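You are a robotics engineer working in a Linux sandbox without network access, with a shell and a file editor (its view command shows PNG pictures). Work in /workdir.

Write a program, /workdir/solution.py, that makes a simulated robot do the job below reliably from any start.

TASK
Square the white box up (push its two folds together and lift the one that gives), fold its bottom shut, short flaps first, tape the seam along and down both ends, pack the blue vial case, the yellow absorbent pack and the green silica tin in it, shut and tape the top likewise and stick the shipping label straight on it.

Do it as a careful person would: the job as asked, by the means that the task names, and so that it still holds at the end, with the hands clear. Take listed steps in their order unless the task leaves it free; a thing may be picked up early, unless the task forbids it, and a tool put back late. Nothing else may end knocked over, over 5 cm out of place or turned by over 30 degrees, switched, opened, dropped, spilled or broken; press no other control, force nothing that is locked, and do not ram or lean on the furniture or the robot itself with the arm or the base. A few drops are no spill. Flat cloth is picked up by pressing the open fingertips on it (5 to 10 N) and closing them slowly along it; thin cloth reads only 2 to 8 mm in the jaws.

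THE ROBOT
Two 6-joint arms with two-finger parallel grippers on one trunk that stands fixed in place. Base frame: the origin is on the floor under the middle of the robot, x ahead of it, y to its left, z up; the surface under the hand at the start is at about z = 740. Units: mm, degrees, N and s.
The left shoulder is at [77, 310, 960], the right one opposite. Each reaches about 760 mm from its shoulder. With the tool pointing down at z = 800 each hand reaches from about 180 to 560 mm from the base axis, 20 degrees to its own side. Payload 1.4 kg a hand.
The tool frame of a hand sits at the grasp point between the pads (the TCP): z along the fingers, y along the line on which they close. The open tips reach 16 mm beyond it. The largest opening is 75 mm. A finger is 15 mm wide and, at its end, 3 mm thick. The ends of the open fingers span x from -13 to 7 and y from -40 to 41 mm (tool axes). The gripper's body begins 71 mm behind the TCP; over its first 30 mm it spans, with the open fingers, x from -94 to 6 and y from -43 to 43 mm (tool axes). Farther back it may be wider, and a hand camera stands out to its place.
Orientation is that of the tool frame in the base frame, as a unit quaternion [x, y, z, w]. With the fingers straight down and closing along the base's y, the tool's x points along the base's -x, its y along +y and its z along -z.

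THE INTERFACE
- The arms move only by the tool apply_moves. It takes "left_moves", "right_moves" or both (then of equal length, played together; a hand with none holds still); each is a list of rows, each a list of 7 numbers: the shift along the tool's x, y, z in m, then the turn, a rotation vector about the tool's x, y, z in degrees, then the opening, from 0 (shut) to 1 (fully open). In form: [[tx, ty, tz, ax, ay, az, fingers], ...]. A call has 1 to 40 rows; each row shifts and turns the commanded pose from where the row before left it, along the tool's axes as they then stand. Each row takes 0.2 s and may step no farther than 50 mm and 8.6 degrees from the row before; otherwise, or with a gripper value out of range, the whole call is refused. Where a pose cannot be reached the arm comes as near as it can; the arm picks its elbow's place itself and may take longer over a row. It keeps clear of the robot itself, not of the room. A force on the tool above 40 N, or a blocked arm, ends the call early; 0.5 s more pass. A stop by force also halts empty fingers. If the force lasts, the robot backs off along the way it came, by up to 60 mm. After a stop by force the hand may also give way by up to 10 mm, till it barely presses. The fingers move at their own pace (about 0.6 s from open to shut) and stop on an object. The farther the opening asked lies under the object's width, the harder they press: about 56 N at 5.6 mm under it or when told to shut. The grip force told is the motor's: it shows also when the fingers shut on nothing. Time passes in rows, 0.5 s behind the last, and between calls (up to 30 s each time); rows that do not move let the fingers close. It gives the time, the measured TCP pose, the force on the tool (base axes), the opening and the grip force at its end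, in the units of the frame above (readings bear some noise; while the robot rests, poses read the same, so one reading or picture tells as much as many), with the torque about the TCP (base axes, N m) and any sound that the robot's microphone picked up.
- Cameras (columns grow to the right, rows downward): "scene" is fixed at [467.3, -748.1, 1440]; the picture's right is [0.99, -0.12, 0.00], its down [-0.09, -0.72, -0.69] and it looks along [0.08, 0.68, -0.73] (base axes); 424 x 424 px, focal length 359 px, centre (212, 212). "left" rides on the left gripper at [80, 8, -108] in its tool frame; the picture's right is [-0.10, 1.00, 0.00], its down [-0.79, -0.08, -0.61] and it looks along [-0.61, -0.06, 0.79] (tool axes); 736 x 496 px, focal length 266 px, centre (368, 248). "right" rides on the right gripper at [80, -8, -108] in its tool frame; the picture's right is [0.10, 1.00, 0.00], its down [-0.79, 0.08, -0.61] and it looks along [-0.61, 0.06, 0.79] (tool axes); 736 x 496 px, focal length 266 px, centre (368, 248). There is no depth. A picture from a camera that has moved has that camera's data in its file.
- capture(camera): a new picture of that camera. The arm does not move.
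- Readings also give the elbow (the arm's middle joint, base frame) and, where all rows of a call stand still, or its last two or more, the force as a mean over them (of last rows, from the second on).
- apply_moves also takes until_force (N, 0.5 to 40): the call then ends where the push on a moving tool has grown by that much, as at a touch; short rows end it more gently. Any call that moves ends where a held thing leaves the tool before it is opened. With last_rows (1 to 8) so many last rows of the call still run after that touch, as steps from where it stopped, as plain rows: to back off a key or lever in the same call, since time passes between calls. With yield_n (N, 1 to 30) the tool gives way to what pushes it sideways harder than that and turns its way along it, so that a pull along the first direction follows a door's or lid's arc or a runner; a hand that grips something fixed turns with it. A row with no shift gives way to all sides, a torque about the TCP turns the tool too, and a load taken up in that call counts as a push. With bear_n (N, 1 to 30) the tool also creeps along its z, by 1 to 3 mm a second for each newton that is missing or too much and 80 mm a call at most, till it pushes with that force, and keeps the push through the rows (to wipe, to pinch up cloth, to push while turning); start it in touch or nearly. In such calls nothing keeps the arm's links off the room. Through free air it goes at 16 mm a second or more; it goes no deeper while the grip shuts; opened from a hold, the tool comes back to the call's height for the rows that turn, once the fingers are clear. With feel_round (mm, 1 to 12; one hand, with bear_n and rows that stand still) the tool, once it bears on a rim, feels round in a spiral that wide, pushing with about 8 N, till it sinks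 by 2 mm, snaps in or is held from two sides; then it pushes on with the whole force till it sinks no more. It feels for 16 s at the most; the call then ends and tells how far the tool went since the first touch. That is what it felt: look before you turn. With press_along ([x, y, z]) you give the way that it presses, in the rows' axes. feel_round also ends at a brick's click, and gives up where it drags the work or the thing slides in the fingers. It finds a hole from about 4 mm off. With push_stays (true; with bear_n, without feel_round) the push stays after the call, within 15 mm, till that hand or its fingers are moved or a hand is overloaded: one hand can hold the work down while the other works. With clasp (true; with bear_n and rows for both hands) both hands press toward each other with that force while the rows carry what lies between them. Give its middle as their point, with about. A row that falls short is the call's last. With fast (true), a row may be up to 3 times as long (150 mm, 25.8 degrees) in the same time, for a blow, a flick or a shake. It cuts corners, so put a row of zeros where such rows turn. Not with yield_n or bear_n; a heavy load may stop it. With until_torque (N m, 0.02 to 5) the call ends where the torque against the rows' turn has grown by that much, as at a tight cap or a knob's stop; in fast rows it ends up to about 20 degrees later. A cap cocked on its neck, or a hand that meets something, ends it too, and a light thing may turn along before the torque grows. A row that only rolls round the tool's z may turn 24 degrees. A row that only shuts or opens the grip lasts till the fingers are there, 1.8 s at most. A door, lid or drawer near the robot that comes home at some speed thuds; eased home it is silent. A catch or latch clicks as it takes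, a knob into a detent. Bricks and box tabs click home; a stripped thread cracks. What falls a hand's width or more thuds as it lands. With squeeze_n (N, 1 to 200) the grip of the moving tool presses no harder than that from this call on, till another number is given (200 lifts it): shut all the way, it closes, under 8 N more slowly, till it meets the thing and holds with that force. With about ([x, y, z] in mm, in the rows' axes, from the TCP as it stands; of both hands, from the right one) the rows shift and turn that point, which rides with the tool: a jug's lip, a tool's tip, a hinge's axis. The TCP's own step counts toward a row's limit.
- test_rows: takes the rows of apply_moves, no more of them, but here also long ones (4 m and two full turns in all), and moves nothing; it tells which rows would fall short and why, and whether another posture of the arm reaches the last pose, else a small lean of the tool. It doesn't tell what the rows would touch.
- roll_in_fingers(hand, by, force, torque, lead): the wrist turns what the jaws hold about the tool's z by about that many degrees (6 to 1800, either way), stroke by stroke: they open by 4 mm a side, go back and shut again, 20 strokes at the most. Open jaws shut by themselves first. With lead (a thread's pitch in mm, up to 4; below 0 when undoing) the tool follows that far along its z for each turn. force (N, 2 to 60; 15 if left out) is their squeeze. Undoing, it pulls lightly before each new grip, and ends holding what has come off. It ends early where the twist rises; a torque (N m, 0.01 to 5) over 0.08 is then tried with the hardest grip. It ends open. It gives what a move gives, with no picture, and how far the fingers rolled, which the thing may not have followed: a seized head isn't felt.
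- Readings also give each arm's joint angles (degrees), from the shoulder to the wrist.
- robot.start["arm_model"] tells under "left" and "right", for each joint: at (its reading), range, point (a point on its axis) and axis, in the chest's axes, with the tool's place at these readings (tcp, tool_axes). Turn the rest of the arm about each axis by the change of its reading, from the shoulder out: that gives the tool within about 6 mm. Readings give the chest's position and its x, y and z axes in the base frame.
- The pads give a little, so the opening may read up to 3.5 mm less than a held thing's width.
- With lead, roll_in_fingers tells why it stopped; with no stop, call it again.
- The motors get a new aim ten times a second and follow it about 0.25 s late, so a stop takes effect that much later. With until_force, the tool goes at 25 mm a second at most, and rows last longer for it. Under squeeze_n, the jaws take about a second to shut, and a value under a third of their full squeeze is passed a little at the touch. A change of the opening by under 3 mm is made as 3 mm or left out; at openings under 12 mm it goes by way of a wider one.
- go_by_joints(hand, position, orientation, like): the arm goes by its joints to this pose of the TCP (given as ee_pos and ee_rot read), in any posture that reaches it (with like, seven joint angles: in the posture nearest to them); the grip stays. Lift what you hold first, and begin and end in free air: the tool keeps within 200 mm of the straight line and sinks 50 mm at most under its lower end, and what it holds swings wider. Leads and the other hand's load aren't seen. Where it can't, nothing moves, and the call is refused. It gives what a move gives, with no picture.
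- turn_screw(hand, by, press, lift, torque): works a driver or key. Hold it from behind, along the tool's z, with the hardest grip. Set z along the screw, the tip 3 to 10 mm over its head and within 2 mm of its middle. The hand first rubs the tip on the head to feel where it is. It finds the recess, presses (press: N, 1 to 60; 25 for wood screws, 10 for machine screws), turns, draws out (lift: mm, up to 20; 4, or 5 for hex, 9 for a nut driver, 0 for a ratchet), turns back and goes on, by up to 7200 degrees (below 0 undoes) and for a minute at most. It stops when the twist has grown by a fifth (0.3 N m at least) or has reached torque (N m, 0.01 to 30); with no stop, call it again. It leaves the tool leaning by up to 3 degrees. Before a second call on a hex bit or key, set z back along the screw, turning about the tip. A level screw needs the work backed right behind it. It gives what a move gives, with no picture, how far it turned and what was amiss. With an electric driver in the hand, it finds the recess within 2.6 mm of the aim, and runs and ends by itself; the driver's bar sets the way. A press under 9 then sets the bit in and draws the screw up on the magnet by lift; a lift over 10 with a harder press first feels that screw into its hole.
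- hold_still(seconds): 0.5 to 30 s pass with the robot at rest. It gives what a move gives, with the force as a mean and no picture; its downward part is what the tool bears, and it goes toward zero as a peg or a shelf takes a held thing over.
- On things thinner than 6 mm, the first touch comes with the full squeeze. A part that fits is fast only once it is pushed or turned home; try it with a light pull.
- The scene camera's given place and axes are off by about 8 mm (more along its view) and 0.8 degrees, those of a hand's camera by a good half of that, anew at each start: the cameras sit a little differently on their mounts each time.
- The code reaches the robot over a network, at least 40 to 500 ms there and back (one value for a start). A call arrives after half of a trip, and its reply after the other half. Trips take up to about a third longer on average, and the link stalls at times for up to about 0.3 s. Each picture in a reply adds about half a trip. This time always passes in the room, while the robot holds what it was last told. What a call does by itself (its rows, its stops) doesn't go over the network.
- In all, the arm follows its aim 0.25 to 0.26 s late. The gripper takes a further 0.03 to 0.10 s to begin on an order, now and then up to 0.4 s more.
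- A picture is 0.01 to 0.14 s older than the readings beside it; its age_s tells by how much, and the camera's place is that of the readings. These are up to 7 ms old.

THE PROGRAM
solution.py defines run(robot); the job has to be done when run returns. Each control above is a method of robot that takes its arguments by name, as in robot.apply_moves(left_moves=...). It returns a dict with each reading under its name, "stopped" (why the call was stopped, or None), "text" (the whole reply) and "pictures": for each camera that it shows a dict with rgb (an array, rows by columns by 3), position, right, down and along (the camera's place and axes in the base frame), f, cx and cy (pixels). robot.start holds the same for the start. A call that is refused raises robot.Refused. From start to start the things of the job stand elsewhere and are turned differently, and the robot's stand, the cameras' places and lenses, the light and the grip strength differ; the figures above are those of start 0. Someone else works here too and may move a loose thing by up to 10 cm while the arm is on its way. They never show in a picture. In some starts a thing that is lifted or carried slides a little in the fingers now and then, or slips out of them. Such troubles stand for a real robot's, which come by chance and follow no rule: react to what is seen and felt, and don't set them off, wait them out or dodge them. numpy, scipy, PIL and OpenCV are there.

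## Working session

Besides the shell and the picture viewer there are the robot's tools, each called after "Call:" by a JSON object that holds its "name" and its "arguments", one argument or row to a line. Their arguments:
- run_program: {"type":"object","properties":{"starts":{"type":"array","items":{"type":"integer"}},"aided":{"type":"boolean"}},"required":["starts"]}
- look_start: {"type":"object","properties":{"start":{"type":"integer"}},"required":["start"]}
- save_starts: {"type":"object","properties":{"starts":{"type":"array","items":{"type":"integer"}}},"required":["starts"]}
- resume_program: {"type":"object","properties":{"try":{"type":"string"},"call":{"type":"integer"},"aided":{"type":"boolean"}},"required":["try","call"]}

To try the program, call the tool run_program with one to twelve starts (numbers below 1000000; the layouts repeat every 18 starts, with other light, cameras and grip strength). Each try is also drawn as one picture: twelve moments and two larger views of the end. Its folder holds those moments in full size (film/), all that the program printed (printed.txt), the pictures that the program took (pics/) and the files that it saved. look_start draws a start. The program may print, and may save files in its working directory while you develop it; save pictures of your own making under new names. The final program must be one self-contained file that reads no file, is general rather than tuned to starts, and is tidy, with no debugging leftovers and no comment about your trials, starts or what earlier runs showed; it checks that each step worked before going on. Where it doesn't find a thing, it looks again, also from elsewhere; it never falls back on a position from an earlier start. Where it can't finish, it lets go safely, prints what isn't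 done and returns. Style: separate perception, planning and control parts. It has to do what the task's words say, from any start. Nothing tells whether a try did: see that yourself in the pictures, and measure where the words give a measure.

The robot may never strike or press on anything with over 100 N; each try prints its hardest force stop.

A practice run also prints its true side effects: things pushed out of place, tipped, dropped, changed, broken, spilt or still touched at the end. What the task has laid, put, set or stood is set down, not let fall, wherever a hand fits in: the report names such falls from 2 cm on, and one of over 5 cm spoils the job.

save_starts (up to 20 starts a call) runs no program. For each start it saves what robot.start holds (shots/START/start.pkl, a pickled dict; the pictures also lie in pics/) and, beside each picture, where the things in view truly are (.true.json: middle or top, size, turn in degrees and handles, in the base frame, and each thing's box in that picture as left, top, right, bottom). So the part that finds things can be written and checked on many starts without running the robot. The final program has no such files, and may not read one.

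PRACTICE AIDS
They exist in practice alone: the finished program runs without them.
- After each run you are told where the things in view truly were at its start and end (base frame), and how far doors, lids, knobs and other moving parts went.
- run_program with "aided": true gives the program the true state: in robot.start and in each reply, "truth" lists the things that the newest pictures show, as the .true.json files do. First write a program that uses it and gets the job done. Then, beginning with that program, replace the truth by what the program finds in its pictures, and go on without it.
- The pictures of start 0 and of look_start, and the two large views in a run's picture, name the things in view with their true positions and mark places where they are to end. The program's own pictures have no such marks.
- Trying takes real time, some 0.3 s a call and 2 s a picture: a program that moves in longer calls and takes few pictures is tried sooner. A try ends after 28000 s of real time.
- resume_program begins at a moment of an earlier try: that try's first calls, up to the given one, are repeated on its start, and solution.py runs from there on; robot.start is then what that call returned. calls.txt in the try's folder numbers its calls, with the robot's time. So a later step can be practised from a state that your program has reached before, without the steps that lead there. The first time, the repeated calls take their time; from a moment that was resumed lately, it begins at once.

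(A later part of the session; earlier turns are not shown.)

```bash
cd /workdir && cat src/e_planning3.py
```

```text
# --- the recipes ----------------------------------------------------------------------

X, Y = EYE[0], EYE[1]
END_WALL = HALF_LENGTH + HALF_CARD


def resting(hand, outward=0.0):
    return Aim(tool_at(hand, mirrored(hand, (outward - 10, -25, 125, 45, 10, 0))), 1.0)


REST = {hand: resting(hand) for hand in HANDS}


def touch(frame, point, R, into, force=0.0, grip=0.0, down=0.0):
    """The fingertips at a point of a frame, leading with the corner that meets the surface first."""
    x, y, _ = np.tanh(4 * into @ R)
    at = vec(9 * x - 3, 3 * y * (grip == 0), 16)
    return Aim(frame @ placing(at, vec(*point), R), grip, frame.R @ into * force - UP * down, at)


def both(aim_of):
    return {hand: aim_of(hand, SIDE[hand]) for hand in HANDS}


def way(start, goal, bow):
    """Places from a start to a goal, on a line that may bow toward the robot or away."""
    return [start.toward(goal, share).shifted(X * bow * sin(180 * share)) for share in (0.25, 0.5, 0.75, 1)]


@recipe(tilt=(0, 14, 40), apart=(60, 110, 150), near=(-40, 10, 60), bow=(-60, 0, 60))
def dragging(flat, goal, tilt, apart, near, bow):
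    """Two fingertips on top of the flat box slide it over the table."""
    def press(place, height, force=0, toward=None):
        def aim(hand, side):
            point = vec(-near, apart * side, 11 + height)
            aim = touch(Frame(), place @ point, leaning(-25 * side, tilt, -25 * side), -UP, force)
            drag = (toward or place) @ point - place @ point
            return aim._replace(push=aim.push + drag / (np.linalg.norm(drag) + 1) * force * 0.6)
        return both(aim)

    script, places = Script(), [flat.place, *way(flat.place, goal, bow)]
    script.add("ready", flat.model, **press(flat.place, 45))
    for force in (0, 5):
        script.add("take", flat.model, **press(flat.place, 0, force))
    for place, toward in zip(places, [*places[1:], goal]):
        script.add("shift", flat.at(place).model, **press(place, 0, 5, toward))
    for height in (0, 45):
        script.add("leave", **press(goal, height))
    return script


@recipe(left_toward=(-110, -50, -10), left_tilt=(20, 45, 70), right_toward=(10, 55, 120), right_tilt=(20, 42, 70),
        left_roll=(-100, 0, 100), right_roll=(-100, 0, 100), follow=(0, 0.5, 1), near=(-25, 0, 25),
        up=(-15, 10, 30), bow=(-60, 0, 60))
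def shifting(carton, goal, left_toward, left_tilt, right_toward, right_tilt, left_roll, right_roll,
             follow, near, up, bow):
    """Two fingertips, one on each end wall, slide the box over the table. They go a little far, as it trails."""
    lean = {"left": (left_toward, left_tilt, left_toward + left_roll),
            "right": (right_toward, right_tilt, right_toward + right_roll)}

    def hold(place, gap, force=0, raised=0):
        middle = (carton.place.yaw + goal.yaw) / 2
        turn = rot_z(follow * (place.yaw - middle) + (middle - 90) / 2 - place.yaw)
        point = vec(0, near, carton.attitude.p[2] + up + raised) - X * up * sin(carton.lean) * sin(carton.tip)
        return both(lambda hand, side: touch(place, point + X * side * (END_WALL + gap),
                                             turn @ leaning(*lean[hand]), -side * X, force))

    script, ahead = Script(), goal.p - carton.place.p
    beyond = Frame(goal.p + 5 * ahead / (np.linalg.norm(ahead) + 3),
                   goal.R @ rot_z(2.5 * np.tanh((goal.yaw - carton.place.yaw) / 3) * (carton.tip != 90)))
    script.add("ready", carton.solid, **hold(carton.place, 28, raised=10))
    script.add("take", carton.solid, **hold(carton.place, 0))
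    for place in (carton.place, *way(carton.place, beyond, bow)):
        script.add("shift", carton.at(place).solid, **hold(place, 0, 8))
    script.add("leave", **hold(beyond, 0))
    script.add("leave", carton.at(goal).solid, **hold(goal, 28, raised=10))
    return script


SLACK, UPPER_LAYER = 8.0, 10.2


def lying(angle):
    """The place of the box in that of the flat box, when its short walls have come up by an angle."""
    return level(0, 75 - HALF_WIDTH * cos(angle), 90, 0)


@recipe(station=((450, 500, 560), (-260, -100, 100), (-25, 0, 25)),
        left_toward=(-115, -90, -50), left_tilt=(20, 28, 36), right_lean=(15, 18, 26), right_forward=(5, 14, 30))
def opening(box, height, left_toward, left_tilt, right_lean, right_forward):
    """One open finger of the right hand pushes its fold toward the other and carries it up by friction.

    It takes the walls well past square, so that they spring back to about square. The fold gives
    only if that finger is on the upper layer alone and the left hand's on the lower one.
    """
    start = 0 if box.name == FLAT else 90 - box.lean
    floor = (box.place @ lying(start).inverse if start else box.place) @ Frame(Y * SLACK)

    def raised_to(angle):
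        return Carton(BOX, floor @ lying(angle), tip=90, lean=90 - angle)

    def stop(force=0, down=6, back=0, raised=0):
        point = (0, 185 + back, raised + 6 * sin(left_tilt))
        return touch(floor, point, leaning(left_toward, left_tilt), -Y, force, down=down)

    def finger(angle, gap, z, push=ZERO):
        R, tip = axes((tan(right_forward), tan(right_lean), -1), (-1, 0.15, 0)), vec(6, -FULL_OPENING / 2, 16)
        point = vec(0, -35 - 150 * cos(angle) - gap, 150 * sin(angle) + z)
        return Aim(floor @ placing(tip, point, R), 1.0, floor.R @ push, tip)

    def fold(angle, force, raised=0):
        return finger(angle, 0, 3.5 + raised, vec(0, cos(angle), -sin(angle)) * force)

    script, away = Script(), SLACK + 14
    script.add("ready", box.model, left=stop(0, 0, 0, 35), right=finger(start, away, 40))
    script.add("sound", box.model, left=stop(0, 0), right=finger(start, away, min(height, 1)))
    script.add("sound", left=stop(), right=finger(start, away, min(height, 1), -4 * UP))
    for gap, force in ((12, 0), (-6, 0), (0, 10 * (start < 15))):
        script.add("take", left=stop(force), right=finger(start, gap, height, Y * force))
    for angle, force in ((9, 12), (9, 28), (16, 22), (28, 14), (45, 9), (60, 8), (75, 8), (90, 8)):
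        if angle > start:
            script.add("lift" if angle < 50 else "raise", left=stop(force * cos(angle)), right=fold(angle, force))
    script.add("clear", raised_to(90).model, left=stop(0, 0, 8, 0))
    script.add("clear", raised_to(90).model, left=stop(0, 0, 20, 40))
    script.add("rest", raised_to(135).model, left=REST["left"])
    for angle, force, raised in ((105, 7, 0), (120, 6, 0), (132, 5, 0), (141, 5, 0), (128, 4, 0), (112, 2, 0),
                                 (96, 0, 0), (84, 0, 12), (84, 0, 40)):
        script.add("over", right=fold(angle, force, raised))
    script.result = raised_to(85)
    return script.then(standing_up(script.result, y=np.clip(script.result.place.p[1], -100, 60)))


@recipe(station=((470, 510, 570), (-170, -20, 130), (65, 90, 115)),
        x=(380, 402, 470), y=(-170, -10, 130), yaw=(62, 90, 118), pitch=(7, 15, 22), last=(14, 19, 27),
        lift=(25, 45, 70), up=(-8, 6, 25), deep=(17, 23, 34))
def standing_up(carton, x, y, yaw, pitch, last, lift, up, deep, sole=1.0):
    """Both hands pinch the short flaps that face the robot and turn that end up.

    The wrists cannot turn all the way, so the box is rested on an edge, at the height called its sole,
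    and the flaps swing in a light grip for the last part.
    """
    grasp = axes((0, sin(pitch), -cos(pitch)), Y)

    def pinch(box, grip, back=0, raised=0, turn=0):
        return both(lambda hand, side: Aim(box.frame.raised(raised) @ Frame(
            (side * HALF_LENGTH - up * sin(box.lean), -up * cos(box.lean), SHORT_HINGE + FLAP - deep + back), rot_x(turn) @ grasp), grip))

    def tipped(tip):
        box = replace(carton, lean=0.0, tip=tip)
        shift = HALF_WIDTH * (1 - cos(tip)) + box.depth * sin(tip)
        return box.at(level(x, y, yaw) @ Frame(Y * shift))

    script = Script()
    script.add("ready", carton.solid, **pinch(carton, 0.6, 68, 15))
    script.add("take", carton.solid, **pinch(carton, 0.6, 55))
    script.add("take", carton.without(*SHORT_FLAPS), False, **pinch(carton, 0.6))
    for share in np.linspace(0, 1, 7):
        box = replace(carton, lean=0.0, tip=90 + (last - 90) * share,
                      place=carton.place.toward(tipped(last).place, share))
        height = lift + (18 - lift) * share
        script.add("turn", box.at(box.place.raised(height)).solid, **pinch(box, 0, raised=height))
    script.add("rest", **pinch(tipped(last), 0, raised=sole))
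    for tip in np.linspace(last, 0, 3)[1:]:
        script.add("swing", tipped(tip).solid, **pinch(tipped(tip), 0, raised=sole - 2, turn=tip - last))
    script.add("leave", tipped(0).solid, **pinch(tipped(0), 0.5, 68, turn=-last - 15))
    script.result = tipped(0)
    return script.then(folding_short(tipped(0)))


FOLDING_STATION = ((380, 425, 470), (-170, -10, 130), (62, 90, 118))
TAPING_STATION = ((460, 497, 535), (-215, -178, -140), (130, 138, 146))
TAPE_END = 54.0
# A flap that has been folded by some angle springs back to about this share of it.
KEPT = 0.42
# The way along each flap's hinge to the robot, for a short flap, or to the left, for a long one.
TOWARD = (-1, 1, 1, -1)


def bending(carton, hand, flap, angle, along, pitch, deep, flipped, outward=0.0):
    """A hand pinches a flap and turns it about its hinge. Pushed instead, the light box would slide or shear."""
    toward = TOWARD[flap]
    pointing = vec(-toward * sin(pitch), 0, -cos(pitch))
    grasp = Frame((toward * along, 0, FLAP - deep), axes(pointing, (1 - 2 * flipped) * toward * np.cross(pointing, Y)))
    script, start, end = Script(), carton.flaps[flap], KEPT * angle

    def add(name, angle, grip, back=0, **other):
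        box = carton.folded(angle, flap)
        script.add(name, box.model if back else box.without(flap), False,
                   **{hand: Aim((box.hinge(flap, angle) @ grasp).backed(back), grip)}, **other)

    add("ready", start, 0.6, 70, **{OTHER[hand]: resting(OTHER[hand], outward)})
    add("take", start, 0.6)
    for step in (*np.linspace(start, angle, 5), (angle + end) / 2, end):
        add("bend", step, 0.0)
    add("bend", end, 0.5)
    add("leave", end, 0.5, 70)
    script.result = carton.expected(end, flap)
    return script


bending_short = recipe(FOLDING_STATION, angle=(36, 42, 50), along=(-45, -10, 25), pitch=(22, 40, 55), deep=(16, 20, 26),
                       flipped=[False])(bending)
bending_long = recipe(angle=(72, 82, 84), along=(78, 88, 92), pitch=(30, 55, 75), deep=(16, 20, 28),
                      outward=(0, 25, 50), flipped=[False, True])(bending)
splaying = recipe(FOLDING_STATION, angle=[-18], along=(0, 60, 92), pitch=(0, 30, 70), deep=(16, 20, 28),
                  outward=(0, 25, 50), flipped=[False, True])(bending)


def on_flap(carton, flap, R, along, angle, force=0, out=HALF_CARD, radius=57):
    """A fingertip on the outside of a flap, with the tool's axes given in those of the box."""
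    hinge = replace(carton, lean=0.0).hinge(flap, angle)
    return touch(hinge, (TOWARD[flap] * along, out, radius), hinge.R.T @ carton.frame.R @ R, -Y, force)


@recipe(station=FOLDING_STATION, forward=(2, 8, 16), near=(-25, -8, 20))
def folding_short(carton, forward, near):
    """Each short flap, already bent, is pushed deep into the box, so that it springs back to about level."""
    def add(name, hands, angle, tilt=32, **how):
        script.add(name, carton.without(*SHORT_FLAPS), **{hand: on_flap(
            carton, HANDS.index(hand), axes((-SIDE[hand] * tan(tilt), -tan(forward), -1), SIDE[hand] * X),
            near, angle, **how) for hand in hands})

    script = Script()
    add("ready", HANDS, 0, out=28, radius=105)
    add("fold", HANDS, 0, out=15)
    for angle, force in ((20, 0), (45, 3), (70, 4), (100, 4), (130, 4)):
        add("fold", HANDS, angle, force=force)
    for hand, (angle, tilt) in product(HANDS, ((145, 20), (160, 8), (170, 7), (160, 8), (145, 20), (130, 35))):
        add("fold", [hand], angle, tilt, force=2)
    for angle, radius in ((100, 57), (60, 57), (30, 110)):
        add("leave", HANDS, angle, radius=radius)
    script.result = carton.expected(85, *SHORT_FLAPS)
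    return script


@recipe(right_along=(-40, -15, 40), right_slant=(-0.1, 0.3, 0.9), right_tilt=(15, 30, 50),
        left_along=(-10, 15, 50), left_slant=(0, 0.15, 0.6), left_tilt=(35, 52, 68))
def folding_long(carton, right_along, right_slant, right_tilt, left_along, left_slant, left_tilt):
    """Both long flaps, already bent, are pushed level. The fingertips leave outward, lest they clasp the rising flaps."""
    right, left = (right_slant, -sin(right_tilt), -cos(right_tilt)), (-sin(left_tilt), left_slant, -cos(left_tilt))

    def add(name, angle, **how):
        script.add(name, carton.folded(max(angle, 35), *LONG_FLAPS).without(*SHORT_FLAPS),
                   right=on_flap(carton, 2, axes(right, Y), right_along, angle, **how),
                   left=on_flap(carton, 3, axes(left, Y), left_along, angle, **how))

    script = Script()
    add("ready", 15, out=20, radius=105)
    for angle, force in ((15, 0), (35, 0), (55, 3), (75, 4), (90, 6), (97, 7)):
        add("fold", angle, force=force)
    for angle, force, radius in ((88, 3, 50), (65, 0, 46), (40, 0, 46), (15, 0, 55)):
        add("leave", angle, force=force, radius=radius)
    add("leave", 15, out=20, radius=105)
    script.result = carton.expected(46, *LONG_FLAPS)
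    return script


@recipe(station=TAPING_STATION, hold_along=(50, 68, 85), hold_tilt=(22, 32, 38), brace_along=(-30, 45, 62),
        brace_toward=(100, 130, 150), brace_tilt=(35, 62, 76), brace_grip=(0.6, 0.8, 1), flip=[0, 180])
def taping(carton, gun, grasp, hold_along, hold_tilt, brace_along, brace_toward, brace_tilt, brace_grip, flip):
    """The left hand holds the flaps shut, then steadies the box; the right one rolls the tape on."""
    script, top, box = Script(), carton.top, replace(carton, flaps=SHUT).solid
    wall = END_WALL + ROLLER_RADIUS

    def roll(name, along, height, lean, push=ZERO, **left):
        R = axes(Y, (-sin(lean), 0, -cos(lean)))
        place = top @ placing(ROLLER, vec(along, 0, height), R)
        aim = Aim(place @ grasp, 0.0, top.R @ push, grasp.inverse @ ROLLER)
        script.add(name, box, carried=gun.at(place).model, right=aim, **left)

    def hold(height, force=0, back=0):
        return touch(top, (hold_along + back, 0, height), axes((-sin(hold_tilt), 0, -cos(hold_tilt)), X), -UP, force, 1.0)

    def brace(height, force=0):
        across = -66 + brace_grip * FULL_OPENING / 2 * abs(cos(brace_toward))
        return touch(top, (brace_along, across, height), leaning(brace_toward, brace_tilt, brace_toward + flip),
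                     -UP, force, brace_grip)

    # The arm is so soft at the roller that it is led clear past each corner before it presses the other way.
    on_top, pause = ROLLER_RADIUS, -25
    roll("ready", -wall - 40, -25, -2, left=hold(95, back=20))
    for height, force in ((45, 0), (0, 12), (0, 26)):
        script.add("hold", box, left=hold(height, force))
    for along, height, force in ((-wall - 15, -TAPE_END, 0), (-wall, -TAPE_END, 0), (-wall, -TAPE_END, 5), (-wall, -14, 5)):
        roll("wall", along, height, -10, X * force)
    roll("wall", -wall, on_top + 10, -3, 3 * X)
    roll("wall", 8 - END_WALL, on_top + 10, -3)
    roll("start", 8 - END_WALL, on_top, -3, -6 * UP)
    roll("start", pause, on_top, 0, -6 * UP)
    for name, aim in (("let go", hold(0)), ("let go", hold(35)), ("swap", brace(35)),
                      ("brace", brace(0)), ("brace", brace(0, 28))):
        roll(name, pause, on_top, 0, -6 * UP, left=aim)
    for along, lean, force in ((40, 20, 6), (80, 35, 6), (END_WALL - 6, 50, 5), (END_WALL + 6, 55, 2), (wall + 8, 60, 0)):
        roll("finish", along, on_top, lean, -force * UP)
    roll("finish", wall + 8, -8, 60)
    for height in (-8, 6 - TAPE_END):
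        roll("finish", wall, height, 60, -5 * X)
    roll("cut", wall, -TAPE_END, 30, -4 * X)
    roll("leave", wall + 20, -TAPE_END, 30)
    roll("leave", wall + 20, 45, 30, left=brace(0))
    script.add("leave", box, left=brace(35))
    return script


@recipe(station=((385, 440, 490), (-170, -10, 130), (62, 90, 118)),
        x=(365, 480, 540), y=(-170, -10, 130), yaw=(65, 90, 115), cant=(8, 12, 15), roll=(12, 25, 42), up=(30, 42, 48))
def laying_down(carton, x, y, yaw, cant, roll, up):
    """The open fingertips clasp the end walls and turn the open end from below toward the robot."""
    fin = vec(0, -cos(roll), -sin(roll))

    def clasp(box, gap, force=0):
        return both(lambda hand, side: touch(
            box.frame, (side * (END_WALL + gap), -up, 0),
            axes(-side * X * cos(cant) - fin * sin(cant), -fin), -side * X, force, 1.0))

    script, lying = Script(), replace(carton, place=level(x, y, yaw), tip=90.0)
    script.add("ready", carton.solid, **clasp(carton, 25))
    for force in (0, 15):
        script.add("take", carton.solid, **clasp(carton, 0, force))
    for share in np.linspace(0, 1, 7):
        box = replace(carton, place=carton.place.toward(lying.place, share).raised(14), tip=180 - 90 * share)
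        script.add("turn", box.solid, **clasp(box, 0, 15))
    for gap, force in ((0, 15), (0, 0), (25, 0)):
        script.add("leave", lying.solid, **clasp(lying, gap, force))
    script.result = lying
    return script.then(standing_up(lying, x=420, y=y))


def grasp_of(point, tilt, flipped=False, turn=0.0):
    """The tool in a thing's frame, pointing down and along its x."""
    return Frame(ZERO, rot_z(turn)) @ Frame(point, axes((sin(tilt), 0, -cos(tilt)), X if flipped else -X))


# The gun can be worked only with this grasp, which is out of reach unless it lies near and at an angle.
WORKING_GRASP = grasp_of((-85.5, HANDLE[1], 21), 15, flipped=True)


def carrying_grasp(tilt):
    return grasp_of((-99.5, HANDLE[1], 21), tilt)


def add_taking(script, thing, hand, grasp, lift, *beside):
    tool, near, opening = thing.place @ grasp, joined(thing.model, *beside), thing.holding.opening
    script.add("ready", near, **{hand: Aim(tool.backed(75), opening), OTHER[hand]: REST[OTHER[hand]]})
    script.add("near", **{hand: Aim(tool.backed(45), opening)})
    script.add("take", near, **{hand: Aim(tool, opening)})
    script.add("lift", **{hand: Aim(tool.raised(lift), 0.0)})
    script.grasp = grasp


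def moving(thing, hand, grasp, goal, lift, *beside):
    script, near = Script(), joined(*beside) if beside else None
    add_taking(script, thing, hand, grasp, lift, *beside)
    for place in way(thing.place.raised(lift), goal.raised(lift), 0):
        script.add("carry", near, False, thing.at(place).model, **{hand: Aim(place @ grasp, 0.0)})
    for back in (0, 75):
        script.add("leave", near, False, **{hand: Aim((goal @ grasp).backed(back), thing.holding.opening)})
    script.result = thing.at(goal)
    return script


def item_grasp(item, tilt, ahead, flipped, end, spin):
    if item.name == TIN:
        return grasp_of((0, 0, item.size[2] - 12), tilt, flipped, spin - item.place.yaw if item.is_round else end)
    return grasp_of((ahead, 0, item.size[2] - 10), tilt, flipped, end)


@recipe(tilt=(0, 15, 55), spin=(-100, 0, 100), turn=(-90, 0, 90), lift=(12, 20, 120), end=[0, 180], flipped=[False, True])
def setting_aside(item, hand, spot, tilt, spin, turn, lift, end, flipped):
    grasp = item_grasp(item, tilt, 0, flipped, end, spin)
    return moving(item, hand, grasp, level(*spot[:2], item.place.yaw + turn), lift)


@recipe(toward=(-70, 0, 70), tilt=(10, 25, 38), roll=(-100, 0, 100), heading=(-70, 0, 70), distance=(60, 100, 130))
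def drawing_in(item, hand, toward, tilt, roll, heading, distance):
    """A fingertip on top of an item that cannot be gripped where it lies slides it toward the arm."""
    x, y, _ = item.place.p - arm_base(hand)
    script, outward = Script(), bearing(y, x)
    R, drag = leaning(outward + toward, tilt, outward + toward + roll), rot_z(outward + heading) @ -X

    def add(name, share, height, force=0, pull=0, **other):
        script.result = item.at(item.place.shifted(drag * distance * share))
        aim = touch(Frame(), script.result.place.p - 8 * drag + UP * (item.size[2] + height), R, -UP, force)
        script.add(name, script.result.model, **{hand: aim._replace(push=aim.push + drag * pull)}, **other)

    add("ready", 0, 45, **{OTHER[hand]: REST[OTHER[hand]]})
    for share, height, force, pull in ((0, 0, 0, 0), (0, 0, 6, 0), (0.3, 0, 6, 3), (0.65, 0, 6, 3), (1, 0, 6, 3),
                                       (1, 0, 0, 0), (1, 45, 0, 0)):
        add("draw", share, height, force, pull)
    return script


@recipe(x=(400, 520, 640), y=(-560, -420, -250), yaw=(30, 62, 100), lift=(15, 25, 60), tilt=(5, 20, 50))
def parking_gun(gun, x, y, yaw, lift, tilt):
    """The gun is laid down at an angle at which the working grasp is within reach."""
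    script = moving(gun, "right", carrying_grasp(tilt), level(x, y, yaw), lift)
    script.update({"next " + name: run for name, run in taking_gun(script.result).items()})
    return script


@recipe(station=((400, 480, 560), (-170, -40, 130), (85, 120, 150)), lift=(20, 40, 60), tilt=(5, 20, 50))
def returning_gun(carton, gun, home, lift, tilt):
    return moving(gun, "right", carrying_grasp(tilt), home, lift, carton.solid)


@recipe()
def taking_gun(gun):
    script = Script()
    add_taking(script, gun, "right", WORKING_GRASP, 60)
    return script


FLOOR = HALF_CARD - SHORT_HINGE


# Where each item lies across the box; the tin lies on the case. All keep to the middle of its
# length, where the short flaps can swing down past them.
STOWAGE = {CASE: -38, PACK: 38, TIN: -38}


@recipe(station=((360, 420, 480), (-170, 0, 150), (55, 90, 125)),
        tilt=(0, 10, 30), ahead=(-10, 5, 20), along=(-7, 0, 7), cant=(13, 15, 17), spin=(-100, 0, 100),
        end=[0, 180], flipped=[False, True])
def packing(carton, item, hand, base, tilt, ahead, along, cant, spin, end, flipped):
    """An item goes in lengthwise, canted so that the body of the hand stays in the middle of the box."""
    script, width, across = Script(), item.size[1], STOWAGE[item.name]
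    grasp = item_grasp(item, tilt, ahead, flipped, end, spin)
    add_taking(script, item, hand, grasp, 60, carton.solid)
    heading = spin - item.place.yaw if item.is_round else end
    R = rot_x(np.sign(across) * cant) @ rot_z(90 + 90 * SIDE[hand] - heading)

    def add(name, height, share, play):
        place = Frame((along, across * share, FLOOR + base + width / 2 * sin(cant) + height), R)
        script.add(name, carton.model, share == 1,
                   **{hand: Aim(carton.frame @ place @ grasp, (width + play) / FULL_OPENING)})

    clear = LONG_HINGE + FLAP + 14 - FLOOR - base
    add("above", clear, 0, 0)
    for height, share in ((95 - base, 0.45), (50 - base, 1), (0, 1)):
        add("lower", height, share, 0)
    for height, share in ((30, 1), (105 - base, 0.45), (clear, 0)):
        add("leave", height, share, 9)
    return script


@recipe(spin=(-50, 0, 50), nod=(-18, 0, 18), pan=(-24, 0, 24), height=(285, 305, 335), hand=list(HANDS))
def peering(carton, spin, nod, pan, height, hand):
    """A hand's camera looks down into the open box."""
    script, R = Script(), rot_z(spin + 90 - 90 * SIDE[hand]) @ rot_x(nod) @ rot_y(pan) @ DOWN
    tool = Frame(carton.frame @ (UP * height), R) @ camera_mount(hand).inverse
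    script.add("ready", carton.solid, False, **{**REST, hand: Aim(tool, 1.0)})
    return script


PINCHING_TIP = vec(-3, 0, 16)


def pitched(grasp, pitch):
    """A grasp of the label, turned down about the fingertips."""
    return placing(PINCHING_TIP, grasp @ PINCHING_TIP, rot_y(pitch) @ grasp.R)


@recipe(swing=(-45, 0, 45), aside=(-15, 0, 15), pitch=(0, 14, 40), flipped=[False, True])
def peeling(feeder, swing, aside, pitch, flipped):
    """The left hand pinches by its faces the end of the label that stands out, and lifts it off the feeder."""
    script, label, opening = Script(), feeder.place @ Frame(LABEL_PLACE), HOLDING[LABEL].opening
    pinch = vec(LABEL_PINCH - LABEL_SIZE[0] / 2 - 8 * abs(sin(swing)), aside, 0)
    script.grasp = placing(PINCHING_TIP, pinch, rot_z(swing) @ axes(X, Y * (1 - 2 * flipped)))
    tool = label @ pitched(script.grasp, pitch)
    script.add("ready", feeder.model, False, left=Aim(tool.backed(45), opening), right=REST["right"])
    script.add("take", FEEDER_BODY.at(feeder.place), left=Aim(tool, opening))
    for along, height in ((0, 8), (4, 25), (14, 50), (14, 100)):
        script.add("peel", left=Aim(tool.shifted(label.R @ vec(along, 0, height)), 0.0))
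    return script


@recipe(station=((420, 490, 560), (-230, -130, 40), (85, 128, 160)), pitch=(20, 23, 34),
        press_toward=(-10, 45, 110), press_tilt=(10, 22, 36), press_roll=(-100, 0, 100), half=[-1, 1])
def labelling(carton, grasp, pitch, press_toward, press_tilt, press_roll, half):
    """The label's hanging end is set on first. The right hand holds it while the left lets go.

    It is then dabbed down all over; rubbing would drag the box along.
    """
    script, box, length = Script(), carton.solid, LABEL_SIZE[0]
    label = carton.top @ Frame((0, half * 30, 0), rot_z(180))

    def lay(height, grip=0.0, back=0):
        nearer = length - np.sqrt(length ** 2 - min(height, 60) ** 2)
        return Aim(label @ pitched(grasp, pitch).shifted((nearer - back, 0, height + grip * FULL_OPENING / 2)), grip)

    def press(height, force=0, along=22, across=0):
        R = label.R.T @ leaning(press_toward, press_tilt, press_toward + press_roll)
        return touch(label, (along, across, height), R, -UP, force)

    script.add("ready", box, left=lay(105), right=Aim(press(100).tool.backed(60), 0.0))
    for height in (65, 45, 25, 12, 4):
        script.add("lay", box, left=lay(height))
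    for height, force in ((30, 0), (0, 0), (0, 8)):
        script.add("press", box, right=press(height, force))
    for height, back in ((4, 0), (4, 0), (4, 35), (40, 70)):
        script.add("let go", box, left=lay(height, 0.2, back))
    script.add("let go", box, right=press(16))
    script.add("away", box, left=REST["left"])
    for along, across in product(np.linspace(-50, 50, 7), (-27, 0, 27)):
        for height, force in ((16, 0), (0, 7), (0, 7), (16, 0), (16, 0)):
            script.add("dab", box, right=press(height, force, along, across))
    script.add("dab", box, right=press(60))
    return script
```

```bash
cd /workdir && cat src/f_control.py && cat dev/x1.py && cat dev/mk.py
```

```text
# ======================================================================================
# Control
# ======================================================================================

# What a hand carries: the thing as it lay, and the tool's frame in that of the thing.
Load = namedtuple("Load", "thing grasp")


class Arms:
    """Moves both arms by true poses of their tools, allowing for their soft, offset joints."""

    def __init__(self, robot):
        self.robot, self.reply = robot, robot.start
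        self.offsets = {hand: np.zeros(6) for hand in HANDS}
        self.load, self.heard = dict.fromkeys(HANDS), ""
        self.aim = {hand: Aim(self.tool(hand), 1.0) for hand in HANDS}
        self.told = {hand: tool_at(hand, self.readings(hand)) for hand in HANDS}

    # --- readings ---

    def readings(self, hand):
        j, side = self.reply[hand + "_joint angles"], -SIDE[hand]
        return vec(side * j[0], j[1], j[3], j[4], side * (j[5] - 90), side * j[6])

    def joints(self, hand):
        return self.readings(hand) + self.offsets[hand]

    def tool(self, hand):
        return tool_at(hand, self.joints(hand))

    def width(self, hand):
        return self.reply[hand + "_grip_width"]

    def borne(self):
        """The upward force on both hands together, as the motors tell it."""
        return sum(self.reply[hand + "_force"][2] for hand in HANDS)

    def pushing(self, hand, at=FINGERTIP):
        """The force that the hand exerts, judged by how far its joints give."""
        give = np.radians(joints_at(hand, self.told[hand]) - self.readings(hand))
        trust = 1 / vec(1.2, 1.2, 1.2, 0.1, 0.1, 0.08)
        levers = jacobian(hand, self.joints(hand), self.tool(hand) @ at).T
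        return np.linalg.lstsq(levers * trust[:, None], JOINT_STIFFNESS * give * trust, rcond=None)[0]

    def shape(self, hand, q=None, grip=None):
        q = self.joints(hand) if q is None else q
        shape = arm_shape(hand, q, self.width(hand) / FULL_OPENING if grip is None else grip)
        if self.load[hand]:
            thing, grasp = self.load[hand]
            shape = balls(shape, carried(tool_at(hand, q) @ grasp.inverse, bulk(thing.form)))
        return shape

    def recalibrate(self, offsets):
        self.offsets = offsets
        for hand in HANDS:
            q = joints_at(hand, self.told[hand]) + offsets[hand]
            self.aim[hand] = Aim(tool_at(hand, q), self.aim[hand].grip)

    def anchor(self, hand):
        """Makes the robot's own idea of the commanded pose the same as the one kept here."""
        told = self.told[hand]
        self._call(self.robot.go_by_joints, hand=hand, position=told.p.tolist(),
                   orientation=Rotation.from_matrix(told.R).as_quat().tolist(),
                   like=list(self.reply[hand + "_joint angles"]))

    def relax(self, *hands):
        """Makes the hands aim for where they are."""
        for hand in hands:
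            self.aim[hand] = Aim(self.tool(hand), self.aim[hand].grip)
            self.told[hand] = tool_at(hand, self.readings(hand))
            with suppress(Trouble):
                self.anchor(hand)

    # --- moves ---

    def move(self, step=30.0, turn=6.0, squeeze=None, **ways):
        """Leads each named hand straight through its aims, in step with the other one."""
        ways = {hand: [as_aim(aim) for aim in (way if isinstance(way, list) else [way])]
                for hand, way in ways.items()}
        tracks = {hand: [self.aim[hand]] for hand in ways}
        for k in range(max(map(len, ways.values()))):
            legs = {hand: (tracks[hand][-1], way[min(k, len(way) - 1)]) for hand, way in ways.items()}
            count = max(rows_needed(a, b, step, turn) for a, b in legs.values())
            for hand, (a, b) in legs.items():
                tracks[hand] += [between(a, b, (i + 1) / count) for i in range(count)]
        self._play({hand: track[1:] for hand, track in tracks.items()}, {"squeeze_n": squeeze} if squeeze else {})

    def follow(self, poses, step=6.0, turn=3.0, squeeze=None):
        """Goes through the poses of a script."""
        ways = {hand: [self.aim[hand]] for hand in HANDS if any(hand in pose.aims for pose in poses)}
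        for pose, (hand, way) in product(poses, ways.items()):
            way.append(pose.aims.get(hand, way[-1]))
        self.move(step, turn, squeeze, **{hand: way[1:] for hand, way in ways.items()})

    def grip(self, squeeze=200, **grips):
        self.move(squeeze=squeeze, **{hand: [self.aim[hand]._replace(grip=grip)] * 2
                                      for hand, grip in grips.items()})

    def withdraw(self, hand):
        """Lets go of whatever is in the fingers, and draws the hand back as far as its joints allow."""
        self.grip(**{hand: min(self.width(hand) + 14, FULL_OPENING) / FULL_OPENING})
        tool = self.aim[hand].tool
        for away in (tool.backed(80), tool.backed(40).raised(40), tool.raised(50), tool.backed(30)):
            if joint_margin(joints_at(hand, away)) > 3:
                self.move(8, **{hand: away})
                return

    def travel(self, blocks, **goals):
        """Takes each named hand to its aim through free air."""
        goals = {hand: as_aim(goal) for hand, goal in goals.items()}
        goals = {hand: between(self.aim[hand], goal, 1.0) for hand, goal in goals.items()}
        routes = self._routes(blocks, goals)
        for stage in [routes] if self._fit_together(routes, goals) else [[r] for r in routes]:
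            count = max(len(way) for _, way in stage)
            self.move(step=45, turn=7.5, **{
                hand: [Aim(tool_at(hand, way[min(k, len(way) - 1)]), goals[hand].grip)
                       for k in range(count)] for hand, way in stage})

    def _routes(self, blocks, goals):
        """The ways of the hands, in an order in which they can be gone one after the other."""
        failure = None
        for order in (list(goals), list(goals)[::-1])[:len(goals)]:
            at, routes = {hand: joints_at(hand, self.aim[hand].tool) for hand in HANDS}, []
            try:
                for hand in order:
                    goal, other = joints_at(hand, goals[hand].tool), OTHER[hand]
                    if joint_margin(goal) < 0:
                        raise Trouble(f"the {hand} hand cannot reach its goal")
                    grip = goals[hand].grip
                    route = Route(hand, self.offsets[hand], partial(self.shape, hand, grip=grip), blocks,
                                  guarded(other, at[other], self.shape(other, at[other])), at[hand], goal)
                    if route.ends[1][1] < -3:
                        raise Trouble(f"the {hand} hand has no room at its goal")
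                    way = route.find()
                    routes.append((hand, np.vstack([joint_line(a, b, 6) for a, b in zip(way, way[1:])])))
                    at[hand] = goal
                return routes
            except Trouble as trouble:
                failure = trouble
        raise failure

    def _fit_together(self, routes, goals):
        if len(routes) < 2:
            return True
        apart = []
        for k in range(max(len(way) for _, way in routes)):
            at = {hand: way[min(k, len(way) - 1)] for hand, way in routes}
            apart.append(gap_between(*(guarded(hand, q, self.shape(hand, q, goals[hand].grip)) for hand, q in at.items())))
        return min(apart) >= min(2 * TRAVEL_GAP, apart[0], apart[-1])

    def _command(self, hand, aim):
        """The pose to tell the robot for an aim."""
        burden = 0.0
        if self.load[hand]:
            thing, grasp = self.load[hand]
            burden = jacobian(hand, joints_at(hand, aim.tool), (aim.tool @ grasp.inverse).p)[2] * thing.holding.weight
        q = told_joints(hand, aim, self.offsets[hand], burden)
        if joint_margin(q) < 0:
            raise Trouble(f"the {hand} hand cannot reach {aim.tool.p.round()}")
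        return tool_at(hand, q)

    def _play(self, tracks, options):
        commands = {hand: [self.told[hand]] + [self._command(hand, aim) for aim in track]
                    for hand, track in tracks.items()}
        count, self.heard = len(next(iter(tracks.values()))), ""
        for first in range(0, count, 40):
            part = range(first, min(first + 40, count))
            rows = {hand + "_moves": [row(*commands[hand][k:k + 2], tracks[hand][k].grip) for k in part]
                    for hand in tracks}
            self._call(self.robot.apply_moves, **rows, **options)
            for hand in tracks:
                self.aim[hand], self.told[hand] = tracks[hand][part[-1]], commands[hand][part[-1] + 1]
            self.heard += str(self.reply.get("heard") or "")
            stopped = self.reply["stopped"]
            if stopped or "out of reach" in self.reply["text"]:
                self.relax(*tracks)
                raise Trouble(f"a move was stopped: {stopped}" if stopped else "an arm fell short of its aim")

    def _call(self, control, **arguments):
        try:
            self.reply = control(**arguments)
        except self.robot.Refused as refusal:
            raise Trouble(f"the robot refused a move: {refusal}") from refusal


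def as_aim(goal):
    return goal if isinstance(goal, Aim) else Aim(goal)


def rows_needed(a, b, step, turn):
    distance, angle = a.tool.apart(b.tool)
    return int(max(1, np.ceil(max(distance / step, angle / turn, np.linalg.norm(b.push - a.push) / 3))))


def between(a, b, share):
    return Aim(a.tool.toward(b.tool, share), a.grip if b.grip is None else b.grip,
               a.push + (b.push - a.push) * share, a.at + (b.at - a.at) * share)


def row(before, after, grip):
    change = before.inverse @ after
    return [*(change.p / 1000).tolist(), *turn_of(change.R).tolist(), float(grip)]
J=JOB; A=J.arms
gun,grasp=A.load['right']
plan=J.planner(J.box,gun).plan(taping.given(grasp=grasp).here())
recipe=taping.given(grasp=grasp.shifted(3*UP)).like(plan.values).here()
plan=J.planner(J.box,gun).plan(recipe); top=J.box.top
for FORCE,SIDEWAYS,BRACE in ((1.7,0,1),(1,-9,1),(1,0,0.45)):
  print('---',FORCE,SIDEWAYS,BRACE)
  script=recipe.given(**plan.values)(J.box,gun)
  J.travel(**script['ready'][0].aims)
  for name,poses in script.items():
    for p in poses:
        if name=='brace': p.aims['left']=p.aims['left']._replace(push=p.aims['left'].push*BRACE)
        if name=='finish': a=p.aims['right']; p.aims['right']=a._replace(push=a.push*vec(1,1,FORCE),tool=a.tool.shifted(SIDEWAYS*top.R[:,1]))
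    if name=='swap': A.travel(J.bench.blocks(BOX)+poses[0].worked.blocks,left=poses[0].aims['left'])
    elif name=='finish':
        A.follow(poses[:2],4); snap('mid'); A.follow(poses[2:],4)
    else: A.follow(poses,8 if name in ("ready","let go","brace","leave") else 4)
  J.change_box(flaps=SHUT,in_doubt=()); J.travel(left=REST['left']); J.see(BOX)
"""mk.py [FIRST [LAST]] [-s run/tag] [-x extra.py] [-raw] [-final]"""
import sys,glob,base64,zlib,pickle,re
A=sys.argv[1:]; src=''.join(open(f).read() for f in sorted(glob.glob('/workdir/src/[a-y]_*.py')))
def opt(k):
    if k in A: i=A.index(k); v=A[i+1]; del A[i:i+2]; return v
st,ex=opt('-s'),opt('-x'); N=[int(a) for a in A if a.isdigit()]
if '-final' not in A:
    S=None
    if st:
        r,tag=st.split('/'); d=glob.glob(f'/workdir/runs/{r}*')[0]
        if tag[0]=='l':
            exec(open('/workdir/dev/lib.py').read()); o=loads(open(f'{d}/look{int(tag[1:]):03d}.pkl','rb').read(),Proxy.__new__(Proxy)); b=dumps((o['n'],o['job']))
        else: b=open(f'{d}/cp_{tag}.pkl','rb').read()
        S=base64.b64encode(zlib.compress(b)).decode()
        print(d.split('/')[-1],re.findall(rf'== {tag} call \d+',open(glob.glob(d+'/log.txt')[0] if glob.glob(d+'/log.txt') else d+'/printed.txt').read()))
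    src+=open('/workdir/dev/harness.py').read()+f'STATE={S!r}\nFIRST={N[0] if N else 0}\nLAST={N[1] if len(N)>1 else 99}\nRAW={"-raw" in A}\nEXTRA={(open(ex).read() if ex else None)!r}\n'
open('/workdir/solution.py','w').write(src); compile(src,'solution.py','exec')
```

```bash
cd /workdir && cat src/c_models.py | sed -n 120,300p
```

```text
    BARE_FEEDER: FEEDER_BODY,
    LABEL: cuboid(LABEL_SIZE + 25 * UP, "white", -12 * UP),     # with the room into which it droops
    LEAFLET: cuboid((297, 420, 0), "grey", spacing=20).at(placing((-148.5, 0, 0), ZERO, rot_y(-63))),
    FLAT: flat_box_model(),
}


@dataclass(frozen=True)
class Thing:
    name: str
    place: Frame
    is_round, on_side = False, False

    @property
    def ways_up(self):
        return [self]

    @property
    def form(self):
        return MODELS[self.name]

    @property
    def holding(self):
        return HOLDING[self.name]

    @cached_property
    def model(self):
        return self.form.at(self.place)

    def at(self, place):
        return replace(self, place=place)


@dataclass(frozen=True)
class Item(Thing):
    """One of the things to be packed. After a fall it may lie on its side."""
    may_have_fallen: bool = False
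    on_side: bool = False

    @property
    def size(self):
        return ITEM_SIZE[self.name][[0, 2, 1] if self.on_side else [0, 1, 2]]

    @property
    def form(self):
        if not self.on_side:
            return MODELS[self.name]
        length, width, height = self.size / 2
        form = MODELS[self.name].at(placing(UP * width, UP * height, rot_x(90)))
        flanks = outline([((x, -width, height), (x, width, height)) for x in (-length, length)], 5)
        return joined(form, flanks) if self.name == TIN else form

    @property
    def ways_up(self):
        return [self, replace(self, on_side=not self.on_side)] if self.may_have_fallen else [self]

    @property
    def holding(self):
        return HOLDING[self.name]._replace(width=self.size[1])

    @property
    def is_round(self):
        return self.name == TIN and not self.on_side


def thing_at(name, place, lost=False):
    return Item(name, place, may_have_fallen=lost) if name in ITEM_SIZE else Thing(name, place)


# --- the box, once it is open ---------------------------------------------------------

HALF_LENGTH, HALF_WIDTH, FLAP, HALF_CARD = 112.0, 77.0, 75.0, 2.0
SHORT_HINGE, LONG_HINGE, LID = 47.0, 51.0, 53.0
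# The flaps of one end, and the walls that they hang on, are numbered left, right, near, far.
SHORT_FLAPS, LONG_FLAPS = (0, 1), (2, 3)
HINGE_HEIGHT = (SHORT_HINGE, SHORT_HINGE, LONG_HINGE, LONG_HINGE)
HALF_HINGE = (HALF_WIDTH, HALF_WIDTH, HALF_LENGTH, HALF_LENGTH)
# Points that the tape must cover, on both sides of the seam and down the end at which it is cut.
SEAM = vec(*product(range(-100, 101, 20), (-8, 8), [LID + 1]))
TAIL = vec(*product([HALF_LENGTH + 3], (-8, 0, 8), (LID - 16, LID - 24, LID - 32)))
# Points inside the open box, and points on the tape that the label hides.
INSIDE = vec(*product(range(-100, 101, 5), range(-70, 71, 5), [0]))
UNDER_LABEL = vec(*product(range(-45, 46, 5), (4, 12), [LID + 1]))
UPRIGHT, SHUT = (0.0, 0.0, 0.0, 0.0), (90.0, 90.0, 90.0, 90.0)


def card(width, height, centre=ZERO):
    """An upright plate whose colour counts only on its outside, toward y."""
    plate = cuboid((width, 0, height), "grey", centre)
    return plate._replace(skin=plate.skin + vec(0, 3.1, 0))


WALL_PLATES = [card(2 * half, 2 * height) for half, height in zip(HALF_HINGE, HINGE_HEIGHT)]
FLAP_PLATES = [card(2 * half - 8, FLAP, UP * FLAP / 2) for half in HALF_HINGE]


def walls(lean):
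    """The frames in the middle of the walls, each with its y outward."""
    across = vec(sin(lean), cos(lean), 0) * HALF_WIDTH
    return (Frame((HALF_LENGTH, 0, 0), rot_z(-90 - lean)), Frame((-HALF_LENGTH, 0, 0), rot_z(90 - lean)),
            Frame(across), Frame(-across, rot_z(180)))


@lru_cache(maxsize=256)
def carton_form(lean, flaps, bottom_shut):
    parts = []
    for k, wall in enumerate(walls(lean)):
        parts += [WALL_PLATES[k].at(wall), FLAP_PLATES[k].at(wall @ Frame(UP * HINGE_HEIGHT[k], rot_x(flaps[k]))),
                  FLAP_PLATES[k].at(wall @ Frame(-UP * HINGE_HEIGHT[k], rot_x(180 - 90 * bottom_shut)))]
    return joined(*parts)


@dataclass(frozen=True)
class Carton(Thing):
    """The box. Its x runs along its length to the left and its z to the end that is worked on.

    place: the frame on the table under its middle, with x along the box
    tip: 0 with that end up, 90 with it toward the robot, 180 with it down
    lean: how far the walls are out of square
    flaps: how far that end's left, right, near and far flaps are folded in
    in_doubt: the flaps that have been worked on since they were last seen
    """
    tip: float = 0.0
    lean: float = 0.0
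    flaps: tuple = UPRIGHT
    bottom_shut: bool = False
    in_doubt: tuple = ()

    @property
    def depth(self):
        """How far the end that points down lies from the middle."""
        return LID if self.bottom_shut and self.tip < 90 else LONG_HINGE + FLAP

    @cached_property
    def attitude(self):
        half_width = HALF_CARD + HALF_WIDTH * cos(self.lean)
        return Frame(UP * (half_width * abs(sin(self.tip)) + self.depth * abs(cos(self.tip))), rot_x(-self.tip))

    @property
    def frame(self):
        return self.place @ self.attitude

    @property
    def top(self):
        """The frame in the middle of the shut flaps of a standing box."""
        return self.frame @ Frame(UP * LID)

    def hinge(self, flap, angle):
        """The frame on the hinge of a flap that is folded in by an angle, with z along the flap and y outward."""
        return self.frame @ walls(self.lean)[flap] @ Frame(UP * HINGE_HEIGHT[flap], rot_x(angle))

    def folded(self, angle, *flaps):
        return replace(self, flaps=tuple(float(angle) if k in flaps else old for k, old in enumerate(self.flaps)))

    def expected(self, angle, *flaps):
        return replace(self.folded(angle, *flaps), in_doubt=flaps)

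    def surrounds(self, thing):
        return bool(np.all(np.abs(self.place.inverse @ thing.place.p)[:2] < (HALF_LENGTH, HALF_WIDTH)))

    @property
    def upsets(self):
        """The states in which a mishap may leave the box."""
        states = ((0, 0), (90, 0), *(((180, 0),) if self.bottom_shut else ((90, 40), (90, 75))))
        return [replace(self, tip=tip, lean=lean) for tip, lean in states if self.flaps == UPRIGHT]

    def without(self, *flaps):
        """The model with no bulk where these flaps are."""
        return self.model._replace(blocks=[b for k, b in enumerate(self.model.blocks) if k % 3 != 1 or k // 3 not in flaps])

    @property
    def form(self):
        return carton_form(self.lean, self.flaps, self.bottom_shut).at(self.attitude)

    @property
    def solid(self):
        """The model with the room between the walls filled."""
        inside = 2 * vec(HALF_LENGTH - HALF_WIDTH * abs(sin(self.lean)), HALF_WIDTH * cos(self.lean), SHORT_HINGE)
        return self.model._replace(blocks=[*self.model.blocks, Block(self.frame, inside / 2)])
```

```bash
cd /workdir && ls runs | tail -20 && ls runs/108_start26 && cat runs/108_start26/log.txt | cut -c1-220 | tail -80
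```

```text
101_start28
101_start29
101_start31
101_start32
101_start33
101_start34
102_start28
103_start28
104_start23
104_start26
104_start28
104_start30
104_start35
104_start36
104_start37
104_start38
105_start26
106_start26
107_start37
108_start26
calls.txt
cp_err.pkl
film
film.png
log.txt
look427.pkl
look435.pkl
look449.pkl
look457.pkl
moves.txt
pics
printed.txt
solution.py
 taping  w0.3 1s  
 taping  w0.3 0s  
--- 1.7 0 1
  [417] heard rip, rip, rip stopped None
  [419] heard rip, rip, rip stopped None
  [422] heard rip stopped None
  [423] heard rip, rip stopped None
  [427] mid (502,-188,135) z864 tip178 wall89 bb90 fb90 rb90 ft-7 lb90
  [428] heard snap stopped None
  [435] box (494,-186,138) tip0 lean0 [90,90,90,90] T (491,-199,135) z866 tip180 wall91 bb90 fb90 rb90 lb90 bt8 1s
--- 1 -9 1
  [439] heard rip, rip, rip stopped None
  [441] heard rip, rip, rip stopped None
  [445] heard rip, rip, rip, rip stopped None
  [446] heard rip, rip stopped None
  [449] mid (504,-190,136) z864 tip178 wall89 bb90 fb90 rb90 ft-6 lb90
  [450] heard rip stopped None
  [451] heard rip stopped None
  [452] heard rip, snap stopped None
  [457] box (498,-190,138) tip0 lean0 [90,90,90,90] T (494,-202,136) z866 tip180 wall91 bb90 fb90 rb90 lb90 bt9 1s
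--- 1 0 0.45
ERR Trouble('the left hand cannot reach its goal') ['<module>:9', 'travel:2301', 'travel:2180', '_routes:2208', '_routes:2196']
== err call 457 t=1132
```

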